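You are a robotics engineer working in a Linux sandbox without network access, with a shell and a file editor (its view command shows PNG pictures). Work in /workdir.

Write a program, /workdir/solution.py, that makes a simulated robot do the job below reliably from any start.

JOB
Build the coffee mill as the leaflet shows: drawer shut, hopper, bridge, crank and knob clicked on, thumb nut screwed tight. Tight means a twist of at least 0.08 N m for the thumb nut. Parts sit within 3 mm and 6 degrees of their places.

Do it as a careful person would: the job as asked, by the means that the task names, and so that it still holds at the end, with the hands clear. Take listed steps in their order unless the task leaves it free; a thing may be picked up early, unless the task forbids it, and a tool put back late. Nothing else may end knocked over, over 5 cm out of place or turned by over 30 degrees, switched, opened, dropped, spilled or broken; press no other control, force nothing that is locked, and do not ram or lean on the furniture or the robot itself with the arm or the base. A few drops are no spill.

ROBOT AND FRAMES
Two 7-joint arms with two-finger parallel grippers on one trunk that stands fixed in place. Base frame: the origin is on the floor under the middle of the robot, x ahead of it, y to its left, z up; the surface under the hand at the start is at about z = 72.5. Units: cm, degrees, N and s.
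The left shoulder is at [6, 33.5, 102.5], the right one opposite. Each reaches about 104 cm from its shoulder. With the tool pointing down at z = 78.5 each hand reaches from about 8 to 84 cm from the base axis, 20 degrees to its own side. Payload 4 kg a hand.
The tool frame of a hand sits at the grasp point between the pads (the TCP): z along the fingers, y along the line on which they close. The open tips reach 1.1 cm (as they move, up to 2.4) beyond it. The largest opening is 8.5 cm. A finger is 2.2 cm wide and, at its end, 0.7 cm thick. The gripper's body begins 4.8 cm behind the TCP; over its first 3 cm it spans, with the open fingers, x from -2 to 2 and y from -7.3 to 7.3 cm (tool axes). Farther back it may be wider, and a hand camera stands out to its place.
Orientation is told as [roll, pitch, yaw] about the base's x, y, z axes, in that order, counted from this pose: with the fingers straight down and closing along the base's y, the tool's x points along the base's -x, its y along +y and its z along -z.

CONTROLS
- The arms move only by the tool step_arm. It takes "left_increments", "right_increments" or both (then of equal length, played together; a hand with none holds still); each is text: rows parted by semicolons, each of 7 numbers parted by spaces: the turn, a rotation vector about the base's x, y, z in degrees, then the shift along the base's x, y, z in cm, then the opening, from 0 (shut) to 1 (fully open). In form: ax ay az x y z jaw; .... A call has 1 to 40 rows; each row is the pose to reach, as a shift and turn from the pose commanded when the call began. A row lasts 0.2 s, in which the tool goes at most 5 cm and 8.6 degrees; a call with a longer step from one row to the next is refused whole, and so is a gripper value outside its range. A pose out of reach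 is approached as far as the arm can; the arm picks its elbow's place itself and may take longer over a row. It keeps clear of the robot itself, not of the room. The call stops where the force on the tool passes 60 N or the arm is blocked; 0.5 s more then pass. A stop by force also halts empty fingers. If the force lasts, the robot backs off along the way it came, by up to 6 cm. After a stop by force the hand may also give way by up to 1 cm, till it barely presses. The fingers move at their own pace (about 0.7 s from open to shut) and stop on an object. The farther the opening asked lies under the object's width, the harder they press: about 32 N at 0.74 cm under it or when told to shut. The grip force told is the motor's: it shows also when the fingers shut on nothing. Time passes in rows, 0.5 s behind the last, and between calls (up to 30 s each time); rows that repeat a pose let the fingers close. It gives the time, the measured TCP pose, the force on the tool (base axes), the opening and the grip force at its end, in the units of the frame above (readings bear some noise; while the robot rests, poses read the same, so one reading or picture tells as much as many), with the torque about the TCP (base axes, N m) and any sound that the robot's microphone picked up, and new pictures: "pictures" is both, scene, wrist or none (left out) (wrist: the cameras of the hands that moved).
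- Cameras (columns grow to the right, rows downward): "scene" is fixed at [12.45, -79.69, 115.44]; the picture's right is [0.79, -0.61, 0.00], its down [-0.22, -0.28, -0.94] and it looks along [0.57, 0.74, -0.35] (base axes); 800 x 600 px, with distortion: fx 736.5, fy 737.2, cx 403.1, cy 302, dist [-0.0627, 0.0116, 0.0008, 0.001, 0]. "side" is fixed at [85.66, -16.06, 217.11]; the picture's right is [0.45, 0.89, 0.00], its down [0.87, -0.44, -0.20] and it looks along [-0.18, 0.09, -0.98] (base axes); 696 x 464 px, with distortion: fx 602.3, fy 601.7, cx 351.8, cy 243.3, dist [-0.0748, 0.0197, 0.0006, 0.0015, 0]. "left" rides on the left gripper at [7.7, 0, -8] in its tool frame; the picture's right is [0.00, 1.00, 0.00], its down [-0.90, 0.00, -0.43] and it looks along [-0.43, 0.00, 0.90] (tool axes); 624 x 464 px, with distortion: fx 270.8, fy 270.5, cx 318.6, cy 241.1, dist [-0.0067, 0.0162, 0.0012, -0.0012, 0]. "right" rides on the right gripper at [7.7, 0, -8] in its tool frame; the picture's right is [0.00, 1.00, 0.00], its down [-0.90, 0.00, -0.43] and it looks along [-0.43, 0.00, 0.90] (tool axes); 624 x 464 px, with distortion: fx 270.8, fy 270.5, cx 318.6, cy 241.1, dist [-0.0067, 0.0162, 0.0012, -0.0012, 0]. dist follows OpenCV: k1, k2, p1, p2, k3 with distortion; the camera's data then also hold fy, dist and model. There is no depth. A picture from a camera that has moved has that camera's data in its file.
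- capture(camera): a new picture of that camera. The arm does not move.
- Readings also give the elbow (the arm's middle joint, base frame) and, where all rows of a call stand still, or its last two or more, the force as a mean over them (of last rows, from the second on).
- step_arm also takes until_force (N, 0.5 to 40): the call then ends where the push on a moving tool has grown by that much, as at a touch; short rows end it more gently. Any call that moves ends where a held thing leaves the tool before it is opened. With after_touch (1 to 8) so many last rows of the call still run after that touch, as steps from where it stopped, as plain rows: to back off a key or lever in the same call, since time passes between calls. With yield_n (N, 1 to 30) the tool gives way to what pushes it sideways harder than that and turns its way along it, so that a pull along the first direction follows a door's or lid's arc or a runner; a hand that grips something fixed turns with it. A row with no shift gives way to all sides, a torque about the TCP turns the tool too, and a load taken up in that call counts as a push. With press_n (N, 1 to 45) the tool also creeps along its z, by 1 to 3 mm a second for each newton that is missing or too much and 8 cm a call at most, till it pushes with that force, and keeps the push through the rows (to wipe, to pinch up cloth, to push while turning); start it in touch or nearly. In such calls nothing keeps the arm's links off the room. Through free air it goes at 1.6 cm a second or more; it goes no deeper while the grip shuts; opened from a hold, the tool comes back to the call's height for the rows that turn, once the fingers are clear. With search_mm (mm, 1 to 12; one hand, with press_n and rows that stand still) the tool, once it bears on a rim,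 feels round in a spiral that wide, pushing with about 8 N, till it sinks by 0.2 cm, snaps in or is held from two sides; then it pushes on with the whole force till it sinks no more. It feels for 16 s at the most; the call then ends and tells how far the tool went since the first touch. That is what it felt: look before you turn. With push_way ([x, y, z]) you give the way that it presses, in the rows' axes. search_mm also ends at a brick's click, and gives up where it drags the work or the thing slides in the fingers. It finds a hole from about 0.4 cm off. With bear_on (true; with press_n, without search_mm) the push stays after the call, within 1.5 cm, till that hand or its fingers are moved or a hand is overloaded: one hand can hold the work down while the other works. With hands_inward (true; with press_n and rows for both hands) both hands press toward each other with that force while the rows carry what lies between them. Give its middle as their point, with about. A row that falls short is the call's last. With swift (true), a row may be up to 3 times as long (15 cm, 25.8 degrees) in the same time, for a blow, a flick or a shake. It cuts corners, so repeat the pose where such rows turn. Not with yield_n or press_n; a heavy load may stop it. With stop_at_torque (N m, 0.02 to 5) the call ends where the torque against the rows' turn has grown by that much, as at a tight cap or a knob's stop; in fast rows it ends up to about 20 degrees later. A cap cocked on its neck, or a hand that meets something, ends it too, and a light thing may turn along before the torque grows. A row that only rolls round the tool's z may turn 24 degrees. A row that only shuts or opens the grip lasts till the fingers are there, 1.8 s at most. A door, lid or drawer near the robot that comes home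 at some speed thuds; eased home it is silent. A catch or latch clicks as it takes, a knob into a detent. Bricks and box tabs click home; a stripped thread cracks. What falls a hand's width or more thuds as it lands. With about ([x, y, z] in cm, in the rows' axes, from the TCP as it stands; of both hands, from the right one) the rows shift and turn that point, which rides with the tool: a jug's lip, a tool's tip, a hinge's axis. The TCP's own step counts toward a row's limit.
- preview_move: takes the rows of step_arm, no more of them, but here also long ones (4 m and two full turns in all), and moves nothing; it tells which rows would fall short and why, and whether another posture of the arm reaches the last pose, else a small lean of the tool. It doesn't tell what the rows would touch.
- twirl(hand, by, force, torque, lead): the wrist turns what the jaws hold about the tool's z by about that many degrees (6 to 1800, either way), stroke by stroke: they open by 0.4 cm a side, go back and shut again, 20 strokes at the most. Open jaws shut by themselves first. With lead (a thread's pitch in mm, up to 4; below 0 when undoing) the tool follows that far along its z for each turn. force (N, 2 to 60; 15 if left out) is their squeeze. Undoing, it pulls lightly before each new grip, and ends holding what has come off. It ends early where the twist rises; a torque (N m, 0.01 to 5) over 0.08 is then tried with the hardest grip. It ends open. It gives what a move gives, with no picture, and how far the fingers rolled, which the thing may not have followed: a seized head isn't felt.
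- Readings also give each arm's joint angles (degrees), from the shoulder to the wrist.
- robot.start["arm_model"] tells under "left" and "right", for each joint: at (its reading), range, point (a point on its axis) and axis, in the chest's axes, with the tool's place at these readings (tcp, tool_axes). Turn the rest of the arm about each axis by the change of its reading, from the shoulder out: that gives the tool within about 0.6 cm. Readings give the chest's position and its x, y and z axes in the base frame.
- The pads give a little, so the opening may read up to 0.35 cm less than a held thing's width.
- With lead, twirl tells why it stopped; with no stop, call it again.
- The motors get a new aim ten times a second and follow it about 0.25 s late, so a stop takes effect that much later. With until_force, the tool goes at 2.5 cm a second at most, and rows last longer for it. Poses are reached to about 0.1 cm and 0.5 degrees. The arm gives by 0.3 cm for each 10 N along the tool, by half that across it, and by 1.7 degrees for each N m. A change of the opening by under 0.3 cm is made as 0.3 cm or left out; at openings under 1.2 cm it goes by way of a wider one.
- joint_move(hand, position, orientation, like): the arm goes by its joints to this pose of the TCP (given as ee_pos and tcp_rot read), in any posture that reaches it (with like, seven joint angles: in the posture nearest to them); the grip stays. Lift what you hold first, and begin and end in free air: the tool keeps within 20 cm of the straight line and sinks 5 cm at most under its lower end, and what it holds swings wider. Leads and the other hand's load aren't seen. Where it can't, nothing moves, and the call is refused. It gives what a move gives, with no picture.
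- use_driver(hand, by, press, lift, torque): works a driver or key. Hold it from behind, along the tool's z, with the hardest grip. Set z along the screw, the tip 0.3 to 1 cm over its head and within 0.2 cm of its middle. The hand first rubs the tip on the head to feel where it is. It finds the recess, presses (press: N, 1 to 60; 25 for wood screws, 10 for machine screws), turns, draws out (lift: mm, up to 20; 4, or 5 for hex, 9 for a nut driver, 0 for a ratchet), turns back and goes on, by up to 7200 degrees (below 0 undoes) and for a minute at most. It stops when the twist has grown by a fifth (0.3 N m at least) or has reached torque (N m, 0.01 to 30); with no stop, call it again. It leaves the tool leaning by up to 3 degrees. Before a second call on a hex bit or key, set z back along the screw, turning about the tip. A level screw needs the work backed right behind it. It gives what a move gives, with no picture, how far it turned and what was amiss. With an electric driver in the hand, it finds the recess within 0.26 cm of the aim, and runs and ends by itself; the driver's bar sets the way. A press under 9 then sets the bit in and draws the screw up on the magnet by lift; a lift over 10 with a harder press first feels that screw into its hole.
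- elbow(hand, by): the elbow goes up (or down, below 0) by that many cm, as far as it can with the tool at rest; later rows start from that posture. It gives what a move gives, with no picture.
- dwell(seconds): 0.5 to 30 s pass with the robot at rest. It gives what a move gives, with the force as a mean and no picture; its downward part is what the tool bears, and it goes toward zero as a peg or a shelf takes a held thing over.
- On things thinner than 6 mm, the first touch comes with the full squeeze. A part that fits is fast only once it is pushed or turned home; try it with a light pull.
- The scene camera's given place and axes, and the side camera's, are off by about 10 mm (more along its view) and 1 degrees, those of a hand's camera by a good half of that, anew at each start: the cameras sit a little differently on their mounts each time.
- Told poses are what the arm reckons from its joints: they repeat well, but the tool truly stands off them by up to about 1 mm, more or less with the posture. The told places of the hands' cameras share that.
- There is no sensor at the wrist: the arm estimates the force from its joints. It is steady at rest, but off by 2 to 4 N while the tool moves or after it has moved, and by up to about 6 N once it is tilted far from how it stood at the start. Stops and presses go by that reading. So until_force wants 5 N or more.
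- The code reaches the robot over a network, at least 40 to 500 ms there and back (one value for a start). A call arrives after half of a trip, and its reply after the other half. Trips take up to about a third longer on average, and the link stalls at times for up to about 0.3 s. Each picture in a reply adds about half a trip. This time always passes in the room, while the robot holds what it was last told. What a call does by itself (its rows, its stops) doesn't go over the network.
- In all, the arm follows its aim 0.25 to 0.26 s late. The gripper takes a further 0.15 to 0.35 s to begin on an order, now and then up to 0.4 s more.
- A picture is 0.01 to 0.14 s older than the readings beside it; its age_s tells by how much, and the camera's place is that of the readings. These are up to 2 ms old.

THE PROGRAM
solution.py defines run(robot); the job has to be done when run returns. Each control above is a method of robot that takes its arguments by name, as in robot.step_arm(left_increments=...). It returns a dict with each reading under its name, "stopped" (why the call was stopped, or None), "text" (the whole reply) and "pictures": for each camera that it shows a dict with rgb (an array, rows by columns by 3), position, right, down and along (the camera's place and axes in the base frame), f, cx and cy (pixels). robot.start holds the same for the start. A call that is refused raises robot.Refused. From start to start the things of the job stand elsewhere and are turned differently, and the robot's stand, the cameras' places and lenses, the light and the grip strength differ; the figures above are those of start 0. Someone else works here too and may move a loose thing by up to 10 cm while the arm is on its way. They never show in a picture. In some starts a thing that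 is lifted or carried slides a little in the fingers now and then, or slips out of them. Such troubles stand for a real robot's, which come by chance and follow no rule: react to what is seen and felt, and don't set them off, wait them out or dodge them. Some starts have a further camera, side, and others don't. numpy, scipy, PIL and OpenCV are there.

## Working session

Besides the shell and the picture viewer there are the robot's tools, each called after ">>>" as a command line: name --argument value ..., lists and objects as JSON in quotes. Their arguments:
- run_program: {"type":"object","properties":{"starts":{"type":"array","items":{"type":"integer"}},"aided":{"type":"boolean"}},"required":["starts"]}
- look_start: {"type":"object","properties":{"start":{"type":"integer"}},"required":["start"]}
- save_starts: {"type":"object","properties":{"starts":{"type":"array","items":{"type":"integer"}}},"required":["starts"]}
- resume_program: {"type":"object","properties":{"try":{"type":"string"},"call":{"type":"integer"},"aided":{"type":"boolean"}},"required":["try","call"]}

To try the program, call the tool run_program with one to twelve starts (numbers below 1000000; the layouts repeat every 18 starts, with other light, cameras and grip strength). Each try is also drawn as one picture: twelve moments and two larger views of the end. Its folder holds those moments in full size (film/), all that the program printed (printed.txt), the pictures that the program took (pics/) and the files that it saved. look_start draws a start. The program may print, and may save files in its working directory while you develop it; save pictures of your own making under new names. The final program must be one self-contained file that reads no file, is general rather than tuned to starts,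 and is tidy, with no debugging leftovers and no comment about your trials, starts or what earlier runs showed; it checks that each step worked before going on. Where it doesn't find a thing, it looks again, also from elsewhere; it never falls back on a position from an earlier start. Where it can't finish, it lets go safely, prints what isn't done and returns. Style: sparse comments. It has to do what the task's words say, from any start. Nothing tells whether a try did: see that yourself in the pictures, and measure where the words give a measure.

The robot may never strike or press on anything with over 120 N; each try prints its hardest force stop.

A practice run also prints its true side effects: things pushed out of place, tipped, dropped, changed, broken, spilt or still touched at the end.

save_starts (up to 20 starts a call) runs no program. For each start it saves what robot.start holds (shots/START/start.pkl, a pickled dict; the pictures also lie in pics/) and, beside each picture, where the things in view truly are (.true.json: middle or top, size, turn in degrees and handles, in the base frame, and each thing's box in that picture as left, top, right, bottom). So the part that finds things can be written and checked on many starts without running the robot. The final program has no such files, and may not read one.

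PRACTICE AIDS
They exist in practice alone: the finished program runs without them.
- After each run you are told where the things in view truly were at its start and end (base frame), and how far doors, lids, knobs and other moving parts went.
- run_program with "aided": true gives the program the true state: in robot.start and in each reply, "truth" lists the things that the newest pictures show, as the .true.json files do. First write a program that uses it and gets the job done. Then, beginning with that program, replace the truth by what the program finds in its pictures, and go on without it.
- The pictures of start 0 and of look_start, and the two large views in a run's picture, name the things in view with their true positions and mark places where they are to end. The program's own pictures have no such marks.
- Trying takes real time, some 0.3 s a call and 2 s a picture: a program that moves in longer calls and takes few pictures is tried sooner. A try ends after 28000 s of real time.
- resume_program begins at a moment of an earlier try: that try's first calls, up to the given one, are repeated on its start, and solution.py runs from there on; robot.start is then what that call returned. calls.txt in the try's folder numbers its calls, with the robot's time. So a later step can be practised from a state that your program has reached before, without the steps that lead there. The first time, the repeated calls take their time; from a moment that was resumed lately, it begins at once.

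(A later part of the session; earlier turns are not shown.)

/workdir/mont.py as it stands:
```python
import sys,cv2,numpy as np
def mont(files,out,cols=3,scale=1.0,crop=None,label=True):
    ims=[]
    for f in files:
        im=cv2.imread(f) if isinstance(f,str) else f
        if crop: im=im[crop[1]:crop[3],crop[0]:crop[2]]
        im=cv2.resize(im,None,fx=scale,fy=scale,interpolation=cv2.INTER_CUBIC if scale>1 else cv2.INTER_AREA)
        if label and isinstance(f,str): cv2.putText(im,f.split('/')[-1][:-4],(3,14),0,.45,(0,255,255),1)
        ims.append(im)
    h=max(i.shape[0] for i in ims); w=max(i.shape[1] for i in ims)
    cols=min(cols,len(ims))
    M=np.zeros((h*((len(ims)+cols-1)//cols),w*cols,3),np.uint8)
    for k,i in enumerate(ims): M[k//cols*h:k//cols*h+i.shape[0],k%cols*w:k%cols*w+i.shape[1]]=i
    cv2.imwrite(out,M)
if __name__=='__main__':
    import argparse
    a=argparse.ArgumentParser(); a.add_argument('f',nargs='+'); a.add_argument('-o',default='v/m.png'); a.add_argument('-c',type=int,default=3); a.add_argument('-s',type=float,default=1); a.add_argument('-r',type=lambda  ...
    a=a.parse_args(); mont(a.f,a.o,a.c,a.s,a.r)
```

```bash
cd /workdir && cat src/c_*.py src/d_*.py
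```

```text
from b_shapes import *


# ---------------------------------------------------------------- pictures

def sample(image, pixels):
    spots = pixels.reshape(-1, 2).astype(np.float32)
    values = cv2.remap(image, np.resize(spots, (len(spots) // 512 + 1, 512, 2)), None, cv2.INTER_LINEAR)
    return values.reshape(-1, *image.shape[2:])[:len(spots)].reshape(*pixels.shape[:-1], *image.shape[2:])


class View:
    """A hand camera's picture. mount is that camera's correction, shared by all its pictures."""

    def __init__(self, picture, mount, gap):
        axes = Rotation.from_matrix(np.array([picture[k] for k in ("right", "down", "along")]).T).as_matrix()
        self.told = Pose(picture["position"], axes)
        self.tool = self.told @ CAMERA.inv()
        self.mount = mount
        self.focal = np.array([picture["f"], picture.get("fy", picture["f"])])
        self.centre = np.array([picture["cx"], picture["cy"]])
        self.dist = picture.get("dist", np.zeros(5))
        smooth = cv2.GaussianBlur(np.asarray(picture["rgb"], np.float32)[:, :, :3], (0, 0), 0.7)
        self.slope_x = cv2.Sobel(smooth, -1, 1, 0, scale=1 / 8)
        self.slope_y = cv2.Sobel(smooth, -1, 0, 1, scale=1 / 8)
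        self.tint = np.log(smooth + 8) @ np.float32([[1, 0, 0], [-1, -1, 1], [0, 1, 0]])
        self.maps = {}
        self.clear = np.pad(np.ones(np.subtract(smooth.shape[:2], 8), np.float32), 4)
        half, tip = gap / 2, tip_reach(gap)
        link = [(x, y, z) for x in (-1.4, 1.4) for y, z in ((half, tip - 3.8), (half + 2.2, tip - 4.3), (half / 3 + 5.7, -6.8), (0, -6.8))]
        for corners in [block.corners for block in finger_blocks(gap)[:4]] + [link, np.multiply(link, (1, -1, 1))]:
            self.cover(self.tool @ corners)

    def cover(self, corners):
        hull = cv2.convexHull(np.round(self.project(corners)).astype(np.int32))
        cv2.polylines(cv2.fillConvexPoly(self.clear, hull, 0), [hull], True, 0, 5)

    def without(self, things):
        """The same view with these (shape, pose) pairs masked out."""
        twin = copy.copy(self)
        twin.clear = self.clear.copy()
        for shape, pose in things:
            for solid in shape.solids:
                if not solid.cut:
                    twin.cover(pose @ solid.corners)
        return twin

    def in_tool(self):
        twin = copy.copy(self)
        twin.told, twin.tool = CAMERA, Pose()
        return twin

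    def pose(self, extra=0.0):
        d = self.mount + extra
        return self.told @ Pose(d[:3], turn(d[3:]))

    def project(self, points, extra=0.0):
        q = self.pose(extra).inv() @ points
        depth = np.maximum(q[..., 2], 0.3)
        x, y = np.clip(q[..., 0] / depth, -5, 5), np.clip(q[..., 1] / depth, -5, 5)
        k1, k2, p1, p2, k3 = self.dist
        r2 = np.minimum(x * x + y * y, 2.5)
        gain = 1 + r2 * (k1 + r2 * (k2 + r2 * k3))
        bent = (x * gain + 2 * p1 * x * y + p2 * (r2 + 2 * x * x), y * gain + 2 * p2 * x * y + p1 * (r2 + 2 * y * y))
        return np.stack(bent, -1) * self.focal + self.centre

    def cells(self, points):
        pixels = np.round(self.project(points)).astype(int)
        return tuple(np.clip(pixels[..., 1 - k], 0, self.clear.shape[k] - 1) for k in (0, 1))

    def coloured(self, colour, points):
        """For each point, whether it shows in that colour, and whether it shows at all."""
        if colour not in self.maps:
            self.maps[colour] = cv2.inRange(self.tint, *colour) > 0
        cells = self.cells(points)
        return np.array([self.maps[colour][cells] * self.clear[cells], self.clear[cells]])

    def tint_at(self, points):
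        cells = self.cells(points)
        shown = self.clear[cells] > 0
        return np.median(self.tint[cells][shown], 0) if shown.mean() > 0.5 else np.full(3, np.nan)

    def outline(self, shape, pose, grain=0.02):
        """The shape's visible edge points: indices, outline flags, pixels and normals in the picture."""
        index, outer = shape.seen_from(pose.inv() @ self.pose().p, grain)
        pixels = self.project(pose @ shape.points[index])
        along = self.project(pose @ (shape.points[index] + 0.05 * shape.tangents[index])) - pixels
        return index, outer, pixels, along[:, ::-1] * (1, -1) / (norm(along)[:, None] + 1e-9)

    def edge_map(self, blur):
        """For each of eight directions, how near a clear edge of that direction is."""
        if blur not in self.maps:
            gx, gy = self.slope_x, self.slope_y
            xx, xy, yy = (gx * gx).sum(2), (gx * gy).sum(2), (gy * gy).sum(2)
            strength, angle = np.sqrt(xx + yy), np.arctan2(2 * xy, xx - yy) / 2
            pixels = np.stack(np.meshgrid(*map(np.arange, strength.shape[::-1])), -1)
            across = np.stack([np.cos(angle), np.sin(angle)], -1)
            ridge = (strength >= sample(strength, pixels + across)) & (strength >= sample(strength, pixels - across))
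            edges = strength ** 2 / (strength ** 2 + 25) * ridge
            disc = cv2.getStructuringElement(cv2.MORPH_ELLIPSE, (2 * blur + 1,) * 2)
            layers = [cv2.dilate(np.float32(edges * np.cos(angle - k * np.pi / 8) ** 16), disc) for k in range(8)]
            self.maps[blur] = np.float16([cv2.GaussianBlur(layer, (0, 0), 0.7 * blur) for layer in layers])
        return self.maps[blur]

    def scores(self, shape, pose, shifts, blur):
        """A rough match for the pose at each of the shifts, as a sum and the most it could be."""
        index, outer, _, normals = self.outline(shape, pose, 0.03 * blur)
        stride = len(index) // 70 + 1
        weight = np.where(outer[::stride], 1.0, 0.4) * stride
        layer = np.round(np.arctan2(normals[::stride, 1], normals[::stride, 0]) / np.pi * 8).astype(int) % 8
        rows, cols = self.cells(pose @ shape.points[index[::stride]] + shifts[:, None])
        clear = self.clear[rows, cols]
        return (self.edge_map(blur)[layer, rows, cols] * clear) @ weight, clear @ weight

    def find_edges(self, shape, pose, reach):
        """For each visible edge point: the offset of the likeliest edge in the picture, how clear that is, and the point's weight."""
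        index, outer, pixels, normals = self.outline(shape, pose)
        offsets = span(np.ceil(reach) + 1, 0.5)
        spots = pixels[:, None] + normals[:, None] * offsets[:, None]
        gx, gy, nx, ny = sample(self.slope_x, spots), sample(self.slope_y, spots), *normals.T[:, :, None, None]
        strength, along = norm(gx * nx + gy * ny), norm(gx * ny - gy * nx)
        straight = strength ** 2 / (strength ** 2 + along ** 2 + 1e-3)
        peak = np.zeros(strength.shape, bool)
        peak[:, 1:-1] = (strength[:, 1:-1] >= strength[:, :-2]) & (strength[:, 1:-1] > strength[:, 2:])
        clear = strength ** 2 / (strength ** 2 + 25) * straight ** 3 * peak * sample(self.clear, spots)
        best = np.clip((clear * strength ** 0.3 * np.exp(-(offsets / reach) ** 2)).argmax(1), 2, len(offsets) - 3)
        rows = np.arange(len(best))
        a, b, c = (strength[rows, best + k] for k in (-2, 0, 2))
        offset = offsets[best] + np.clip((a - c) / (2 * np.minimum(a - 2 * b + c, -1e-3)), -0.5, 0.5)
        weight = np.where(outer, 1.0, 0.45) * (sample(self.clear, pixels) > 0.99)
        return shape.points[index], pixels, normals, offset, clear[rows, best], weight


# How far a fit may stray: cm along, and degrees about, x, y and z.
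FREE = (3.0, 3.0, 3.0, 30.0, 30.0, 30.0)
LEVEL = (3.0, 3.0, 1e-5, 1e-4, 1e-4, 30.0)
GRIPPED = (0.3, 0.06, 0.3, 0.4, 4.0, 0.3)
SEATED = (1.0, 1.0, 1.0, 0.5, 0.5, 20.0)
SLIDING = (1.0, 1.0, 1e-5, 1e-4, 1e-4, 0.2)
MOUNT = (0.5, 0.5, 0.7, 0.7, 0.7, 0.7)


def fit(shape, start, views, spread=FREE, reaches=(6, 4, 3, 2, 2, 1.5), pivot=None, calibrate=False):
    """Moves the shape's edges onto those in the pictures; calibrate corrects the camera's mount as well."""
    size = 12 if calibrate else 6
    prior = 1 / np.concatenate([spread, MOUNT])[:size] ** 2
    steps = (np.eye(12) * np.tile([0.01] * 3 + [0.1] * 3, 2))[:size]
    pivot = start @ shape.middle if pivot is None else pivot
    strayed = np.concatenate([np.zeros(6), views[0].mount])

    def placed(d):
        return start.turned(d[3:6], pivot).moved(d[:3])

    for reach in reaches:
        pose, nearby = placed(strayed), [placed(strayed + d) for d in steps]
        rows = []
        for view in views:
            points, pixels, normals, offset, clear, weight = view.find_edges(shape, pose, reach)
            slopes = [((view.project(near @ points, d[6:]) - pixels) * normals).sum(1) / d.sum() for near, d in zip(nearby, steps)]
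            rows.append((np.array(slopes).T, offset, clear * weight))
        slopes, offset, clear = (np.concatenate(c) for c in zip(*rows))
        change = np.zeros(size)
        for width in (reach, reach * 0.6, reach * 0.4, reach * 0.3):
            weight = clear / (1 + ((offset - slopes @ change) / width) ** 2) ** 2 / (0.5 * reach) ** 2
            change = np.linalg.solve((slopes.T * weight) @ slopes + np.diag(prior), slopes.T @ (weight * offset) - prior * strayed[:size])
        strayed[:size] += change
        views[0].mount[:] = strayed[6:]
    return placed(strayed)


def colour_share(colour, points, views):
    hits, shown = sum(view.coloured(colour, points).sum(-1) for view in views)
    return hits / (shown + 5)


def likeness(shape, points, views):
    return np.clip(0.3 + 1.4 * colour_share(shape.colour, points, views), 0, 1)


def match(shape, pose, views, slack=1.0):
    """The share of the shape's outline that the pictures bear out, lessened where its colour is wrong."""
    *_, offset, clear, weight = (np.concatenate(c) for c in zip(*(view.find_edges(shape, pose, 2 * slack) for view in views)))
    share = (weight * clear * np.exp(-(offset / slack) ** 2 / 2)).sum() / (weight.sum() + 8)
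    return share * likeness(shape, pose @ shape.inside, views)


def best_fit(shape, starts, views, spread=FREE, pivot=None):
    """The best of the fits from several starting poses, and its match."""
    rough = [fit(shape, start, views, spread, (5, 4, 3), pivot) for start in starts]
    rough.sort(key=lambda pose: -match(shape, pose, views, 1.5))
    fine = [fit(shape, pose, views, spread, (3, 2, 2, 1.5), pivot) for pose in rough[:3]]
    return max(((pose, match(shape, pose, views)) for pose in fine), key=lambda found: found[1])


def search(shape, poses, shifts, views, blur, count, apart):
    """The likeliest few of the poses, each tried at all the shifts, that lie apart."""
    found = []
    for pose in poses:
        middles = pose @ shape.middle + shifts
        showing = [view for view in views if view.clear[view.cells(middles)].any()]
        colour = likeness(shape, pose @ shape.inside[:12] + shifts[:, None], showing) if showing else np.zeros(1)
        likely = colour > 0.5
        if likely.any():
            hits, most = np.sum([view.scores(shape, pose, shifts[likely], blur) for view in showing], 0)
            score = hits / (most + 15) * colour[likely]
            found += [(score[k], pose.moved(shifts[likely][k])) for k in np.argsort(-score)[:8]]
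    best, corners = [], grid(*zip(shape.low, shape.high))
    for _, pose in sorted(found, key=lambda item: -item[0]):
        if len(best) < count and all(norm(pose @ corners - other @ corners).max() > apart for other in best):
            best.append(pose)
    return best
from c_vision import *


# ---------------------------------------------------------------- the things on the table

@dataclass(eq=False)
class Thing:
    shape: Shape
    pose: Pose = None
    period: float = 180                # of its symmetry about z; 0 where it is round
    rests: tuple = ((0, 0, 0),)        # turns that give the ways it can lie, the usual one first

    @property
    def middle(self):
        return self.pose @ self.shape.middle

    def spins(self, step):
        return np.arange(0, 360, self.period or step)

    def lying(self, rest):
        """The thing, turned like that, on z = 0 with its middle over the origin."""
        R = turn(rest)
        return Pose(-R @ self.shape.middle * (1, 1, 0) - UP * (self.shape.points @ R[2]).min(), R)

    def attitudes(self, rest, step):
        pose = self.lying(rest)
        return [spin(angle) @ pose for angle in np.arange(0, max(self.period, 1) if abs(pose.R[2, 2]) > 0.99 else 360, step)]


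@dataclass
class Hold:
    point: tuple                       # between the pads
    width: float
    depths: tuple                      # how far the finger tips may reach past that point
    stance: tuple = (0, 0, 0)          # the hand's turn from pointing down and closing along y
    pitch: float = 0.0                 # the best lean about the closing line
    spread: float = 1.8                # how much wider the fingers open
    drop: float = 0.0                  # how high above its seat the part has to be let go

    @property
    def opening(self):
        return min(OPEN, self.width + self.spread)


@dataclass(eq=False)
class Part(Thing):
    name: str = ""
    side: int = 0                      # the half of the table that is searched first
    holds: tuple = ()                  # the usual one first
    seat: tuple = (0, 0, 0)            # its place, in the case's frame
    way: tuple = (0, 0, 1)             # the direction that it comes from
    entry: float = 0.0                 # how far from its seat it is free of the mill
    slack: float = 0.45                # how far from its seat it may rest before it is pushed or turned home
    snap: tuple = None                 # the gap and the height of the finger tips that press it home
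    last: np.ndarray = None            # where it was before it got lost

    def grips(self):
        """Costs, holds and tool poses in the part's frame."""
        for rank, hold in enumerate(self.holds):
            flips = (0, 180) if self.period == 360 or norm(hold.point[:2]) else (0,)
            for angle, flip, pitch, depth in grid(self.spins(15), flips, np.arange(-165, 181, 15), hold.depths):
                R = turn(hold.stance) @ turn((0, 0, flip)) @ turn((0, pitch, 0)) @ TOOL_DOWN
                cost = 3 * rank + abs(pitch - hold.pitch) / 15 + 3 * (hold.depths[0] - depth) + max(0, -pitch) / 40
                yield cost, hold, spin(angle) @ Pose(hold.point, R).backed(tip_reach(hold.width) - depth)


def make_parts():
    upright, sideways, upturned, flanks = (0, 0, 0), (0, 90, 0), (180, 0, 0), ((90, 0, 0), (-90, 0, 0))
    low = (0.5, 0.3, 0.1, -0.1)
    return [
        Part(CASE, name="case", period=90, holds=[Hold((0, -4.05, 7.3), 4.0, (0.8,), spread=2.2)]),
        Part(DRAWER, name="drawer", side=1, period=360, seat=(0, -5.36, 1.2), way=(0, -1, 0), entry=9.4, slack=4.9,
             holds=[Hold((0, 1.6, 2.0), 7.4, (0.8,), stance=(0, 0, 90))]),
        Part(RING, name="ring", side=1, period=0, rests=(upright, sideways, upturned), seat=(0, 0, 6.2), entry=2.0, slack=0.3,
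             holds=[Hold((0, 0, 2.6), 4.06, (0.5, 0.2)), Hold((0, 0, 1.0), 4.06, (0.8, 0.5), pitch=135, drop=1.6)]),
        Part(SPINDLE, name="spindle", side=1, period=0, rests=(upright, (0, 96, 0)), seat=(0, 0, 5.4), entry=3.8, slack=0.3,
             holds=[Hold((0, 0, 8.0), 0.98, (1.0, 0.4, 0.1))]),
        Part(HOPPER, name="hopper", side=-1, period=0, rests=(upright, (0, 66, 0), upturned), seat=(0, 0, 8.2), entry=8.4, snap=(7.9, 4.0),
             holds=[Hold((0, -4.2, 3.6), 0.4, (0.8,), stance=(5.5, 0, 0)), Hold((0, 0, 0.1), 5.96, (0.6, 0.3), pitch=135)]),
        Part(BRIDGE, name="bridge", side=1, period=180, rests=(upright, flanks[0], upturned), seat=(0, 0, 11.45), entry=5.1, snap=(1.5, 2.08),
             holds=[Hold((0, 0, 1.4), 2.14, (0.85, 0.5, 0.1, -0.3))] + [Hold((2.8, 0, 0.97), 0.42, (0.4, 0.2), stance, drop=2.2) for stance in flanks]),
        Part(COLLAR, name="collar", side=-1, period=0, rests=(upright, sideways), seat=(0, 0, 13.55), entry=3.0, slack=0.35,
             holds=[Hold((0, 0, 0.5), 2.9, (0.3, 0.1, -0.1, -0.3))]),
        Part(CRANK, name="crank", side=-1, period=360, rests=(upright, *flanks, upturned), seat=(0, 0, 14.35), entry=2.2, snap=(1.1, 1.17),
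             holds=[Hold((0, 0, 0.7), 1.92, low)] + [Hold((4.2, 0, 0.59), 0.42, (0.4, 0.2), stance, drop=0.4) for stance in flanks]),
        Part(NUT, name="nut", side=-1, period=0, rests=(upright, sideways, (0, 140, 0)), seat=(0, 0, 15.65), entry=0.95, slack=0.85,
             holds=[Hold((0, 0, 0.7), 2.34, low)]),
        Part(KNOB, name="knob", side=-1, period=0, rests=((0, 78, 0), upright), seat=(7.7, 0, 15.4), entry=1.2, snap=(0.0, 3.5),
             holds=[Hold((0, 0, 2.3), 2.68, (0.9, 0.6, 0.3), pitch=60)]),
    ]


class Scene:
    def __init__(self, parts):
        self.boards = [Thing(shape) for shape in BOARDS]
        self.socket = Thing(SOCKET)
        self.things = self.boards + [self.socket] + parts

    def known(self, skip=()):
        return [thing for thing in self.things if thing.pose and thing not in skip]

    def clearance(self, points, skip=()):
        """How far each point is from the nearest thing, up to a few cm."""
        room = np.full(len(points), 8.0)
        for thing in self.known(skip):
            local = thing.pose.inv() @ points
            near = (np.abs(local - thing.shape.middle) < thing.shape.high - thing.shape.middle + 8).all(1)
            if near.any():
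                room[near] = np.minimum(room[near], -thing.shape.depth(local[near]) - (0 if thing in self.boards else 0.1))
        return room

    def room(self, points, skip=()):
        return np.minimum(points[:, 2] - TABLE, self.clearance(points, skip))

    def free_ground(self, part):
        """A spot on a board near the part, with as much room as there is."""
        spots = np.concatenate([board.pose @ grid(span(4, 2), span(8, 2), [0.8]) for board in self.boards])
        return spots[np.argmax(self.clearance(spots + UP, [part, *self.boards]) - 0.1 * norm(spots - part.middle))]

    def ground(self, point):
        on_board = any(b.pose and b.shape.depth(b.pose.inv() @ (point[0], point[1], b.middle[2])) > 0 for b in self.boards)
        return TABLE + 0.8 * on_board

    def exposure(self, points):
        """How deep the points dip into the unsurveyed room behind and beside the known things."""
        corners = np.concatenate([t.pose @ t.shape.points[::5] for t in self.known()])
        behind = points[:, 0] - corners[:, 0].max() - 2
        beside = np.abs(points[:, 1] - np.clip(points[:, 1], corners[:, 1].min(), corners[:, 1].max())) - 6
        return max(0, (TABLE + np.maximum(np.clip(2 * behind, 0, 26), np.clip(3 * beside, 0, 10)) - points[:, 2]).max())

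    def open_views(self, views, point, skip):
        """The views without the things that stand between the camera and the point."""
        things = self.known([*skip, *self.boards])
        return [view.without([(t.shape, t.pose) for t in things if norm(t.middle - view.told.p) < norm(point - view.told.p) + 1])
                for view in views]

    def detect(self, thing, views, tiles, rests, height=TABLE):
        """Where the thing may lie within those 10 cm tiles: poses with their matches, the best first."""
        shape, others = thing.shape, self.known([thing, *self.boards])
        views = [view.without([(t.shape, t.pose) for t in others]) for view in views]
        step = np.clip(90 / shape.radius, 5, 30)
        poses = [flat(x, y, height + 0.4) @ pose for rest in rests for pose in thing.attitudes(rest, step) for x, y in tiles]
        found = []
        for rough in search(shape, poses, grid(np.arange(-4.5, 5), np.arange(-4.5, 5), [0]), views, 4, 8, max(2, 0.6 * shape.radius)):
            turned = [rough.turned((0, 0, a), rough @ shape.middle) for a in span(step / 2, step / 4)]
            for start in search(shape, turned, grid(span(1, 0.25), span(1, 0.25), (-0.4, 0.4)), views, 2, 1, 0):
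                pose = fit(shape, start, views, (1, 1, 0.2, 2, 2, 10), (3, 2, 2))
                found.append((pose, match(shape, pose, views)))
        return sorted(found, key=lambda item: -item[1])

    def refine(self, part, guess, views):
        """The part's pose from close views, and its match; it may lean on a board's edge."""
        shape, middle = part.shape, guess @ part.shape.middle
        turns = span(30, 6) if part.period or 45 < guess.tilt < 170 else [0]
        starts = search(shape, [guess.turned((0, 0, a), middle) for a in turns], grid(span(1.6, 0.2), span(1.6, 0.2), span(0.4, 0.4)), views, 3, 3, 0.7)
        lean = np.degrees(0.8 / shape.radius)
        starts += [start.turned(turn((0, 0, a)) @ (lean, 0, 0), start @ shape.middle) for start in starts[:1] for a in range(0, 360, 60)]
        pose, score = best_fit(shape, starts + [guess], views)
        ground = self.ground(pose.p)
        if pose.tilt < 6 and abs(pose.p[2] - ground) < 0.3:
            level = fit(shape, flat(*pose.p[:2], ground, pose.yaw), views, LEVEL, (3, 2, 1.5))
            if match(shape, level, views) > score - 0.03:
                return level, score
        return pose, score

    def other_rests(self, part, pose, views):
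        """The best fits of the part at that place in each of the ways it can lie."""
        middle = pose @ part.shape.middle
        spot = flat(*middle[:2], self.ground(middle))
        for rest in part.rests:
            poses = [spot @ attitude for attitude in part.attitudes(rest, 10)]
            for start in search(part.shape, poses, grid(span(1.2, 0.3), span(1.2, 0.3), [0]), views, 3, 2, part.shape.radius):
                yield self.refine(part, start, views)
```

```bash
cd /workdir && cat src/e_*.py; cat devtail.py dev.py
```

```text
from d_scene import *


# ---------------------------------------------------------------- arms

EASY = np.array([-20.0, 40.0, -45.0, 75.0, 25.0, 75.0, 70.0])


class Arm:
    def __init__(self, model, chest):
        self.zero = np.array(model["at"])
        self.low, self.high = np.array(model["range"], float).T + np.outer((1, -1), (4, 4, 4, 12, 4, 4, 4))
        self.points, self.axes = chest @ model["point"], np.array(model["axis"]) @ chest.R.T
        self.tool = chest @ Pose(model["tcp"], np.array(model["tool_axes"]).T)
        self.roll_sense = np.sign(self.axes[6] @ self.tool.R[:, 2])

    def forward(self, joints):
        moved, points, axes = Pose(), [], []
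        for point, axis, angle in zip(self.points, self.axes, joints - self.zero):
            points.append(moved @ point)
            axes.append(moved.R @ axis)
            R = turn(axis * angle)
            moved = moved @ Pose(point - R @ point, R)
        return moved @ self.tool, np.array(points), np.array(axes)

    def solve(self, target, joints, any_roll=False):
        """The posture that the arm comes to from these joint angles, or None."""
        joints, free = np.array(joints, float), np.ones(7)
        for _ in range(30):
            tool, points, axes = self.forward(joints)
            twist = swing(tool.R[:, 2], target.R[:, 2]) if any_roll else turn_of(target.R @ tool.R.T)
            miss = np.concatenate([target.p - tool.p, 30 * np.radians(twist)])
            if norm(miss) < 0.3:
                joints[6] = wrap(joints[6] + self.roll_sense * Pose(R=tool.R.T @ target.R).yaw)
                return joints
            slopes = np.hstack([np.cross(axes, tool.p - points), 30 * axes]).T * free
            step = np.degrees(slopes.T @ np.linalg.solve(slopes @ slopes.T + 2 * np.eye(6), miss))
            wanted = joints + step * min(1, 15 / max(np.abs(step).max(), 1e-9))
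            joints = np.clip(wanted, self.low, self.high)
            free = np.where(wanted != joints, 0.2, free)
        return None

    def strain(self, *poses):
        """How awkward these poses are for the arm; infinite where one is out of reach."""
        joints, worst = EASY, 0.0
        for pose in poses:
            joints = self.solve(pose, joints, any_roll=True)
            if joints is None or abs(joints[6]) > 160:
                return np.inf
            worst = max(worst, norm(joints - EASY) / 120 + max(0, 30 - joints[3]) / 15 + max(0, abs(joints[5]) - 100) / 15)
        return worst

    def follows(self, poses, joints):
        for pose in poses:
            joints = self.solve(pose, joints)
            if joints is None:
                return False
        return True


def line(a, b, step, angle=8.0, long_way=False):
    """Poses from a to b; the tool may roll the long way round."""
    tip = swing(a.R[:, 2], b.R[:, 2])
    roll = Pose(R=(turn(tip) @ a.R).T @ b.R).yaw
    roll -= np.copysign(360, roll) * long_way
    count = int(np.ceil(max(norm(b.p - a.p) / step, np.hypot(norm(tip), roll) / angle, 1)))
    return [Pose(a.p + (b.p - a.p) * k, turn(tip * k) @ a.R @ turn((0, 0, roll * k))) for k in np.arange(1, count + 1) / count]


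class Link:
    """Calls the robot's controls and counts the clicks that it hears."""

    def __init__(self, robot):
        self.robot, self.clicks = robot, 0

    def __call__(self, control, **arguments):
        try:
            reply = getattr(self.robot, control)(**arguments)
        except self.robot.Refused as refusal:
            raise Trouble(f"{control} was refused: {refusal}")
        self.clicks += any("heard" in text and ("snap" in text or "click" in text) for text in reply.get("text", "").split("\n"))
        return reply


class Hand:
    def __init__(self, link, name, scene):
        self.link, self.name, self.scene, robot = link, name, scene, link.robot
        self.side = 1 if name == "left" else -1
        self.arm = Arm(robot.start["arm_model"][name], Pose(robot.start["chest position"], np.array(robot.start["chest axes"]).T))
        self.mount, self.offset = np.zeros(6), np.zeros(3)
        self.load = self.hold = self.held = None
        self.parked = False
        self.read(robot.start)
        self.aim, self.jaw = self.at, self.gap

    def read(self, reply):
        rot = Rotation.from_euler("xyz", reply[self.name + "_tcp_rot"], degrees=True).as_matrix()
        self.at = Pose(np.array(reply[self.name + "_ee_pos"]) + self.offset, rot @ TOOL_DOWN)
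        self.gap = reply[self.name + "_finger_gap"]
        self.joints = np.array(reply[self.name + "_joint angles"])
        return reply

    def play(self, poses, jaw=None, **options):
        """Runs the poses as rows and tells whether they were cut short."""
        self.jaw, self.parked = self.jaw if jaw is None else jaw, False
        opening = np.clip(self.jaw / OPEN, 0, 1)
        rows = "; ".join(" ".join(f"{v:.3f}" for v in (*turn_of(p.R @ self.aim.R.T), *(p.p - self.aim.p), opening)) for p in poses)
        reply = self.read(self.link("step_arm", **{self.name + "_increments": rows}, **options))
        cut = bool(reply["stopped"]) or "out of reach" in reply["text"] or norm(self.at.p - poses[-1].p) > 0.8
        self.aim = self.at if cut or "press_n" in options else poses[-1]
        if self.load and ("left the tool" in reply["text"] or self.gap < 0.5 * self.hold.width):
            part, self.load = self.load, None
            part.pose, part.last = None, self.at @ self.held @ part.shape.middle
            raise Slip(f"the {part.name} slipped out of the fingers")
        return cut

    def run(self, poses, jaw=None, **options):
        size = 40 if all(norm(turn_of(pose.R @ poses[0].R.T)) < 80 for pose in poses) else 21
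        return any(self.play(poses[k:k + size], jaw, **options) for k in range(0, len(poses), size))

    def go(self, target, speed=2.0, jaw=None, **options):
        return self.run(line(self.aim, target, speed, min(8, 5 * speed)), jaw, **options)

    def grip(self, gap):
        self.play([self.aim], gap)

    def spread(self, gap):
        """Sets the empty fingers, first backing off to where that touches nothing."""
        if not self.load and abs(gap - self.jaw) > 0.2:
            spots = (self.aim.backed(d) for d in np.arange(0, 12, 0.5))
            spot = next((s for s in spots if all(self.room(s, g) > 0.6 for g in np.linspace(self.gap, gap, 4))), self.aim.raised(8))
            if norm(spot.p - self.aim.p) > 0:
                self.go(spot)
            self.grip(gap)

    def room(self, tool, gap=None, skip=()):
        """How much room the hand and its load have to spare at that pose."""
        points, need = hand_points(round(self.gap if gap is None else gap, 1))
        spare = (self.scene.room(tool @ points, [*skip, self.load]) - need).min()
        if self.load:
            spare = min(spare, self.scene.room(tool @ self.held @ self.load.shape.points[::4], [*skip, self.load]).min())
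        return spare

    def route(self, target):
        """Rows along the lowest free way to the target, or None."""
        least = min(1.0, self.room(self.aim), self.room(target)) - 0.1
        for rise in (0, 2, 4, 7, 11, 16, 22) if self.room(target) > -0.2 else ():
            for way in (UP, np.array([-0.6, 0, 0.8]))[:1 + (rise > 0)]:
                for first, second in ((1, 0), (0, 1), (1, 1))[:3 if rise else 1]:
                    a, b = self.aim.moved(way * rise * first), target.moved(way * rise * second)
                    for long_way in (False, True):
                        def path(step, angle):
                            return (line(self.aim, a, step) * first * (rise > 0) + line(a, b, step, angle, long_way)
                                    + line(b, target, step) * second)

                        rows = path(2.5 if self.load else 4.5, 8)
                        if self.arm.follows(rows, self.joints):
                            if all(self.room(pose) > least for pose in path(1.0, 4)):
                                return rows
                            break
        return None

    def travel(self, target, gap=OPEN):
        self.spread(gap)
        rows = self.route(target)
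        if rows is None or self.run(rows + rows[-1:]):
            raise Trouble(f"the {self.name} hand found no free way")

    def free_spot(self, pose, way, gap, least=1.0):
        """The nearest pose along the way from there with a finger's breadth to spare."""
        spots = (pose.moved(way * d) for d in np.arange(least, 12, 0.5))
        return next((spot for spot in spots if self.room(spot, gap) > 1.0), pose.moved(way * max(least, 4)))

    def withdraw(self, way=None, speed=1.5):
        return self.go(self.free_spot(self.aim, -self.aim.R[:, 2] if way is None else way, self.gap), speed)

    def release(self):
        part, self.load = self.load, None
        part.pose = self.at @ self.held
        self.grip(min(OPEN, self.hold.width + 1.2))
        self.withdraw()

    def park(self):
        if not self.parked:
            for way in (UP, (-0.6, 0, 0.8), (-0.9, 0, 0.4)):
                high = self.aim.moved(np.multiply(way, max(0, TABLE + 29 - self.aim.p[2]) / way[2]))
                if self.arm.follows(line(self.aim, high, 4), self.joints):
                    break
            self.go(high, 4.5)
            self.read(self.link("joint_move", hand=self.name, position=[36.0, 42.0 * self.side, TABLE + 33],
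                                orientation=[0.0, 0.0, 70.0 * self.side], like=[-55.0, 20.0, -55.0, 100.0, 15.0, 75.0, 110.0]))
            self.aim, self.parked = self.at, True

    def look(self):
        view = View(self.link("capture", camera=self.name)["pictures"][self.name], self.mount, self.gap)
        self.offset += 0.3 * (view.tool.p - self.at.p)
        self.aim = self.at = view.tool
        return view

    def look_at(self, point, distance, yaw, pitch):
        """A view of the point, with the tool leaning or farther off where it must; None if there is no such place."""
        self.spread(OPEN)
        outward = np.cross(unit((point - self.arm.points[0]) * (1, 1, 0)), UP)
        for extra, lean, more in sorted(grid((0, 3, 7, 12), (0, 15, 30, 45), (0, 30)), key=lambda o: o[0] / 3 + o[1] / 15 + o[2] / 20):
            R = turn(outward * lean) @ turn((0, 0, self.side * (yaw + more))) @ turn((0, pitch, 0)) @ TOOL_DOWN
            pose = Pose(point - R @ (CAMERA @ (0, 0, distance + extra)), R)
            rows = self.room(pose) > 1.2 and self.arm.strain(pose) < 2.6 and self.route(pose)
            if rows:
                self.run(rows + rows[-1:])
                return self.look()
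        return None

    def survey(self, point, distance, angles=((0, 15, 0), (0, 135, 0))):
        """Views of the point; each angle is an extra distance, a yaw and a pitch."""
        angles = angles[::-1] if self.joints[6] < 70 else angles
        views = [view for view in (self.look_at(point, distance + extra, yaw, pitch) for extra, yaw, pitch in angles) if view]
        if not views:
            raise Trouble(f"the {self.name} hand cannot get a view there")
        return views
import pickle, time, traceback, os
RESUME = None
HOOK = None
LOG = open("log.txt", "w", buffering=1)
DEPTH = [0]
STATE = {"n": 0, "truth": {}, "t": 0}
TRUE = {'case':'coffee mill case','drawer':'grounds drawer','ring':'burr ring','spindle':'burr spindle','hopper':'bean hopper','bridge':'bearing bridge','collar':'notched collar','crank':'mill crank','nut':'thumb nut','knob':'crank knob'}


def err(part, pose):
    t = STATE["truth"].get(TRUE[part.name])
    if not t or pose is None:
        return ""
    return " " + fmt(np.round(pose @ part.shape.middle - t["centre"], 2)) + f" tilt {pose.tilt:.0f}/{t['tilt']}"


def log(*a):
    LOG.write("  " * DEPTH[0] + " ".join(str(x) for x in a) + "\n")


def fmt(v):
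    if isinstance(v, Pose):
        return f"<{v.p[0]:.2f} {v.p[1]:.2f} {v.p[2]:.2f} y{v.yaw:.1f} t{v.tilt:.1f}>"
    if isinstance(v, (Part, Hand)):
        return v.name
    if isinstance(v, View):
        return f"V{getattr(v, 'n', '')}"
    if isinstance(v, (list, tuple)):
        return "[" + " ".join(fmt(x) for x in v[:5]) + ("..]" if len(v) > 5 else "]")
    if isinstance(v, np.ndarray):
        return str(np.round(v, 2).tolist()) if v.size < 8 else "arr"
    if isinstance(v, (float, np.floating)):
        return f"{v:.2f}"
    if isinstance(v, Hold):
        return f"H{v.width}"
    if callable(v):
        return v.__name__
    if isinstance(v, (Shape, Thing)):
        return type(v).__name__
    return str(v)[:60]


class Proxy:
    def __init__(self, robot, start):
        self._r, self.start, self.Refused = robot, start, robot.Refused

    def __getattr__(self, name):
        f = getattr(self._r, name)

        def call(**kw):
            STATE["n"] += 1
            n = STATE["n"]
            hand = kw.get("hand") or kw.get("camera") or ("left" if "left_increments" in kw else "right")
            short = {k: (v.count(";") + 1 if k.endswith("increments") else v) for k, v in kw.items() if k not in ("hand", "camera", "like", "orientation", "position")}
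            try:
                r = f(**kw)
            except Exception as e:
                log(f"#{n} {name} {short} REFUSED {e}")
                raise
            STATE["t"] = r.get("t") or STATE["t"]
            if r.get(hand + "_finger_gap") is not None:
                STATE[hand] = r[hand + "_finger_gap"]
            if r.get("truth"):
                for item in r["truth"]:
                    STATE["truth"][item.get("name")] = item
            if r.get("pictures"):
                pickle.dump({"pictures": r["pictures"], "truth": r.get("truth"), "gap": STATE.get(hand)}, open(f"p{n:03d}.pkl", "wb"))
            notes = [l for l in r["text"].split("\n") if any(w in l for w in ("heard", "left the tool", "out of reach", "rolled", "felt", "since the first", "sank", "went"))]
            if name == "capture":
                log(f"#{n} capture {hand} t={r.get('t')}", *notes)
            else:
                log(f"#{n} {name} {hand} {list(short.values())[0] if name == 'step_arm' else ''} {[(k, v) for k, v in short.items() if not k.endswith('increments')] or ''} t={r.get('t')}",
                    r.get(hand + "_ee_pos"), r.get(hand + "_tcp_rot"), "F", r.get(hand + "_wrist_force"), "gap", r.get(hand + "_finger_gap"),
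                    ("STOP " + r["stopped"]) if r.get("stopped") else "", *notes)
            return r
        return call


def trace(cls, name):
    f = getattr(cls, name)

    def wrapped(self, *a, **k):
        log(f"> {name}", *(fmt(x) for x in a))
        DEPTH[0] += 1
        t0 = time.process_time()
        held0 = a[0].held if name == "check_grip" else None
        try:
            r = f(self, *a, **k)
        except Trouble as e:
            DEPTH[0] -= 1
            log(f"! {name}: {e}")
            raise
        DEPTH[0] -= 1
        extra = ""
        part = next((x for x in a if isinstance(x, Part)), None)
        if part is not None and part.pose is not None:
            extra = "pose " + fmt(part.pose)
        if name == "check_grip":
            h = a[0]
            tool = a[1][-1].tool
            extra = f"CG {h.load.name} moved " + fmt(h.held @ h.load.shape.middle - held0 @ h.load.shape.middle) + " turned " + fmt(swing(held0.R[:, 2], h.held.R[:, 2])) + " ERR" + err(h.load, tool @ h.held) + " NOM" + err(h.load, tool @ held0)
        if name == "measure":
            extra += " seat " + fmt(self.seat(part)) + " ERR" + err(part, part.pose)
        if name == "find":
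            extra += " ERR" + err(part, part.pose)
        if name in ("calibrate", "find_front", "follow_mill"):
            extra = "case " + fmt(self.case.pose) + (" mounts " + " ".join(fmt(h.mount) for h in self.hands) if name == "calibrate" else "")
        if name == "take_stock":
            extra = " ".join(p.name + fmt(p.pose) for p in self.parts)
        log(f"< {name}", fmt(r) if r is not None else "", extra, f"cpu {time.process_time() - t0:.1f}")
        return r
    setattr(cls, name, wrapped)


for _n in [n for n in vars(Job) if not n.startswith("_") and callable(vars(Job)[n]) and n not in ("use", "nearer", "ranked", "seat", "bench_cost", "guesses", "build", "persist", "other", "place_for", "seat_places", "rest_places")]:
    trace(Job, _n)

_view_init = View.__init__


def _numbered(self, *a, **k):
    _view_init(self, *a, **k)
    self.n = STATE["n"]


View.__init__ = _numbered
_best_fit = best_fit


def best_fit(*a, **k):
    r = _best_fit(*a, **k)
    log("best_fit", fmt(r[0]), fmt(r[1]))
    return r


_mount = Job.mount


def _saving(self, part):
    if not os.path.exists(f"state_{part.name}.pkl"):
        state = {"n": STATE["n"], "start": {k: self.link.robot.start[k] for k in ("arm_model", "chest position", "chest axes")},
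                 "poses": [t.pose and (t.pose.p, t.pose.R) for t in self.scene.things], "mill": [p.name for p in self.mill], "done": [p.name for p in self.done],
                 "hands": [(h.mount.copy(), h.offset.copy(), h.parked, (h.aim.p, h.aim.R), h.jaw) for h in self.hands]}
        pickle.dump(state, open(f"state_{part.name}.pkl", "wb"))
        log(f"STATE {part.name} at call {STATE['n']}")
    return _mount(self, part)


Job.mount = _saving


def run(robot):
    start = dict(robot.start)
    if RESUME:
        state = pickle.load(open(RESUME, "rb"))
        start.update(state["start"])
        STATE["n"] = state["n"]
    job = Job(Proxy(robot, start))
    if RESUME:
        for thing, pose in zip(job.scene.things, state["poses"]):
            thing.pose = pose and Pose(*pose)
        job.mill = [p for p in job.parts if p.name in state["mill"]]
        job.done = [p for p in job.parts if p.name in state["done"]]
        for h, (m, o, parked, aim, jaw) in zip(job.hands, state["hands"]):
            h.mount[:], h.offset, h.parked, h.aim, h.jaw = m, o, parked, Pose(*aim), jaw
        job.take_stock = job.place_case = lambda: None
    try:
        if HOOK:
            exec(open(HOOK).read(), globals(), {"job": job})
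        else:
            job.build()
    except Exception:
        log(traceback.format_exc())
        print(traceback.format_exc()[-1200:])
    print("calls", STATE["n"], "t", STATE["t"], "cpu", round(time.process_time()))
import sys; sys.path[:0]=['/workdir/src','/workdir']
import pickle,glob,time
from f_job import *
from mont import mont
np.set_printoptions(precision=2,suppress=True,linewidth=200)
TRUE={'case':'coffee mill case','drawer':'grounds drawer','ring':'burr ring','spindle':'burr spindle','hopper':'bean hopper','bridge':'bearing bridge','collar':'notched collar','crank':'mill crank','nut':'thumb nut','knob':'crank knob'}
PARTS={p.name:p for p in make_parts()}
def rundir(r): return glob.glob(f'/workdir/runs/{int(r):03d}_*')[0]
def state(r,name='drawer'): return pickle.load(open(f'{rundir(r)}/state_{name}.pkl','rb'))
def view(r,n,gap=None,src=None):
    d=pickle.load(open(f'{rundir(r)}/p{n:03d}.pkl','rb')); h,P=list(d['pictures'].items())[0]
    m=state(src or r)['hands'][h=='right'][0]
    v=View(P,m.copy(),gap if gap is not None else d['gap'] or 8.5); v.rgb=P['rgb']; v.truth={t['name']:t for t in d.get('truth') or []}; v.n=n; return v
def draw(v,items,half=None,out=450,centre=None,mask=True):
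    if items or centre is not None:
        px=v.project(items[0][1]@items[0][0].points) if items else None
        c=(px.min(0)+px.max(0))/2 if centre is None else v.project(np.array(centre))
        h=half or max(px.max(0)-px.min(0))*0.6+4
    else: c,h=np.array([312,232]),312
    if half==312: c=np.array([312,232])
    s=out/(2*h)
    M=np.array([[s,0,out/2-s*c[0]],[0,s,out/2-s*c[1]]])
    im=cv2.warpAffine(np.ascontiguousarray(v.rgb[:,:,::-1]),M,(out,out),flags=cv2.INTER_CUBIC)
    im=(255*(im/255.)**0.7).astype(np.uint8)
    if mask:
        m=cv2.warpAffine(v.clear,M,(out,out))>0.5
        cs,_=cv2.findContours(m.astype(np.uint8),cv2.RETR_LIST,cv2.CHAIN_APPROX_NONE); cv2.drawContours(im,cs,-1,(255,128,0),1)
    for shape,pose in items:
        idx,outer,px,n=v.outline(shape,pose)
        for q,o in zip(np.clip(px*s+M[:,2],-99,9999),outer):
            cv2.circle(im,(int(q[0]*16),int(q[1]*16)),16,(0,0,255) if o else (255,255,0),-1,cv2.LINE_AA,4)
    return im
def pf(v): return f"<{v.p[0]:.2f} {v.p[1]:.2f} {v.p[2]:.2f} y{v.yaw:.1f} t{v.tilt:.1f}>"
```

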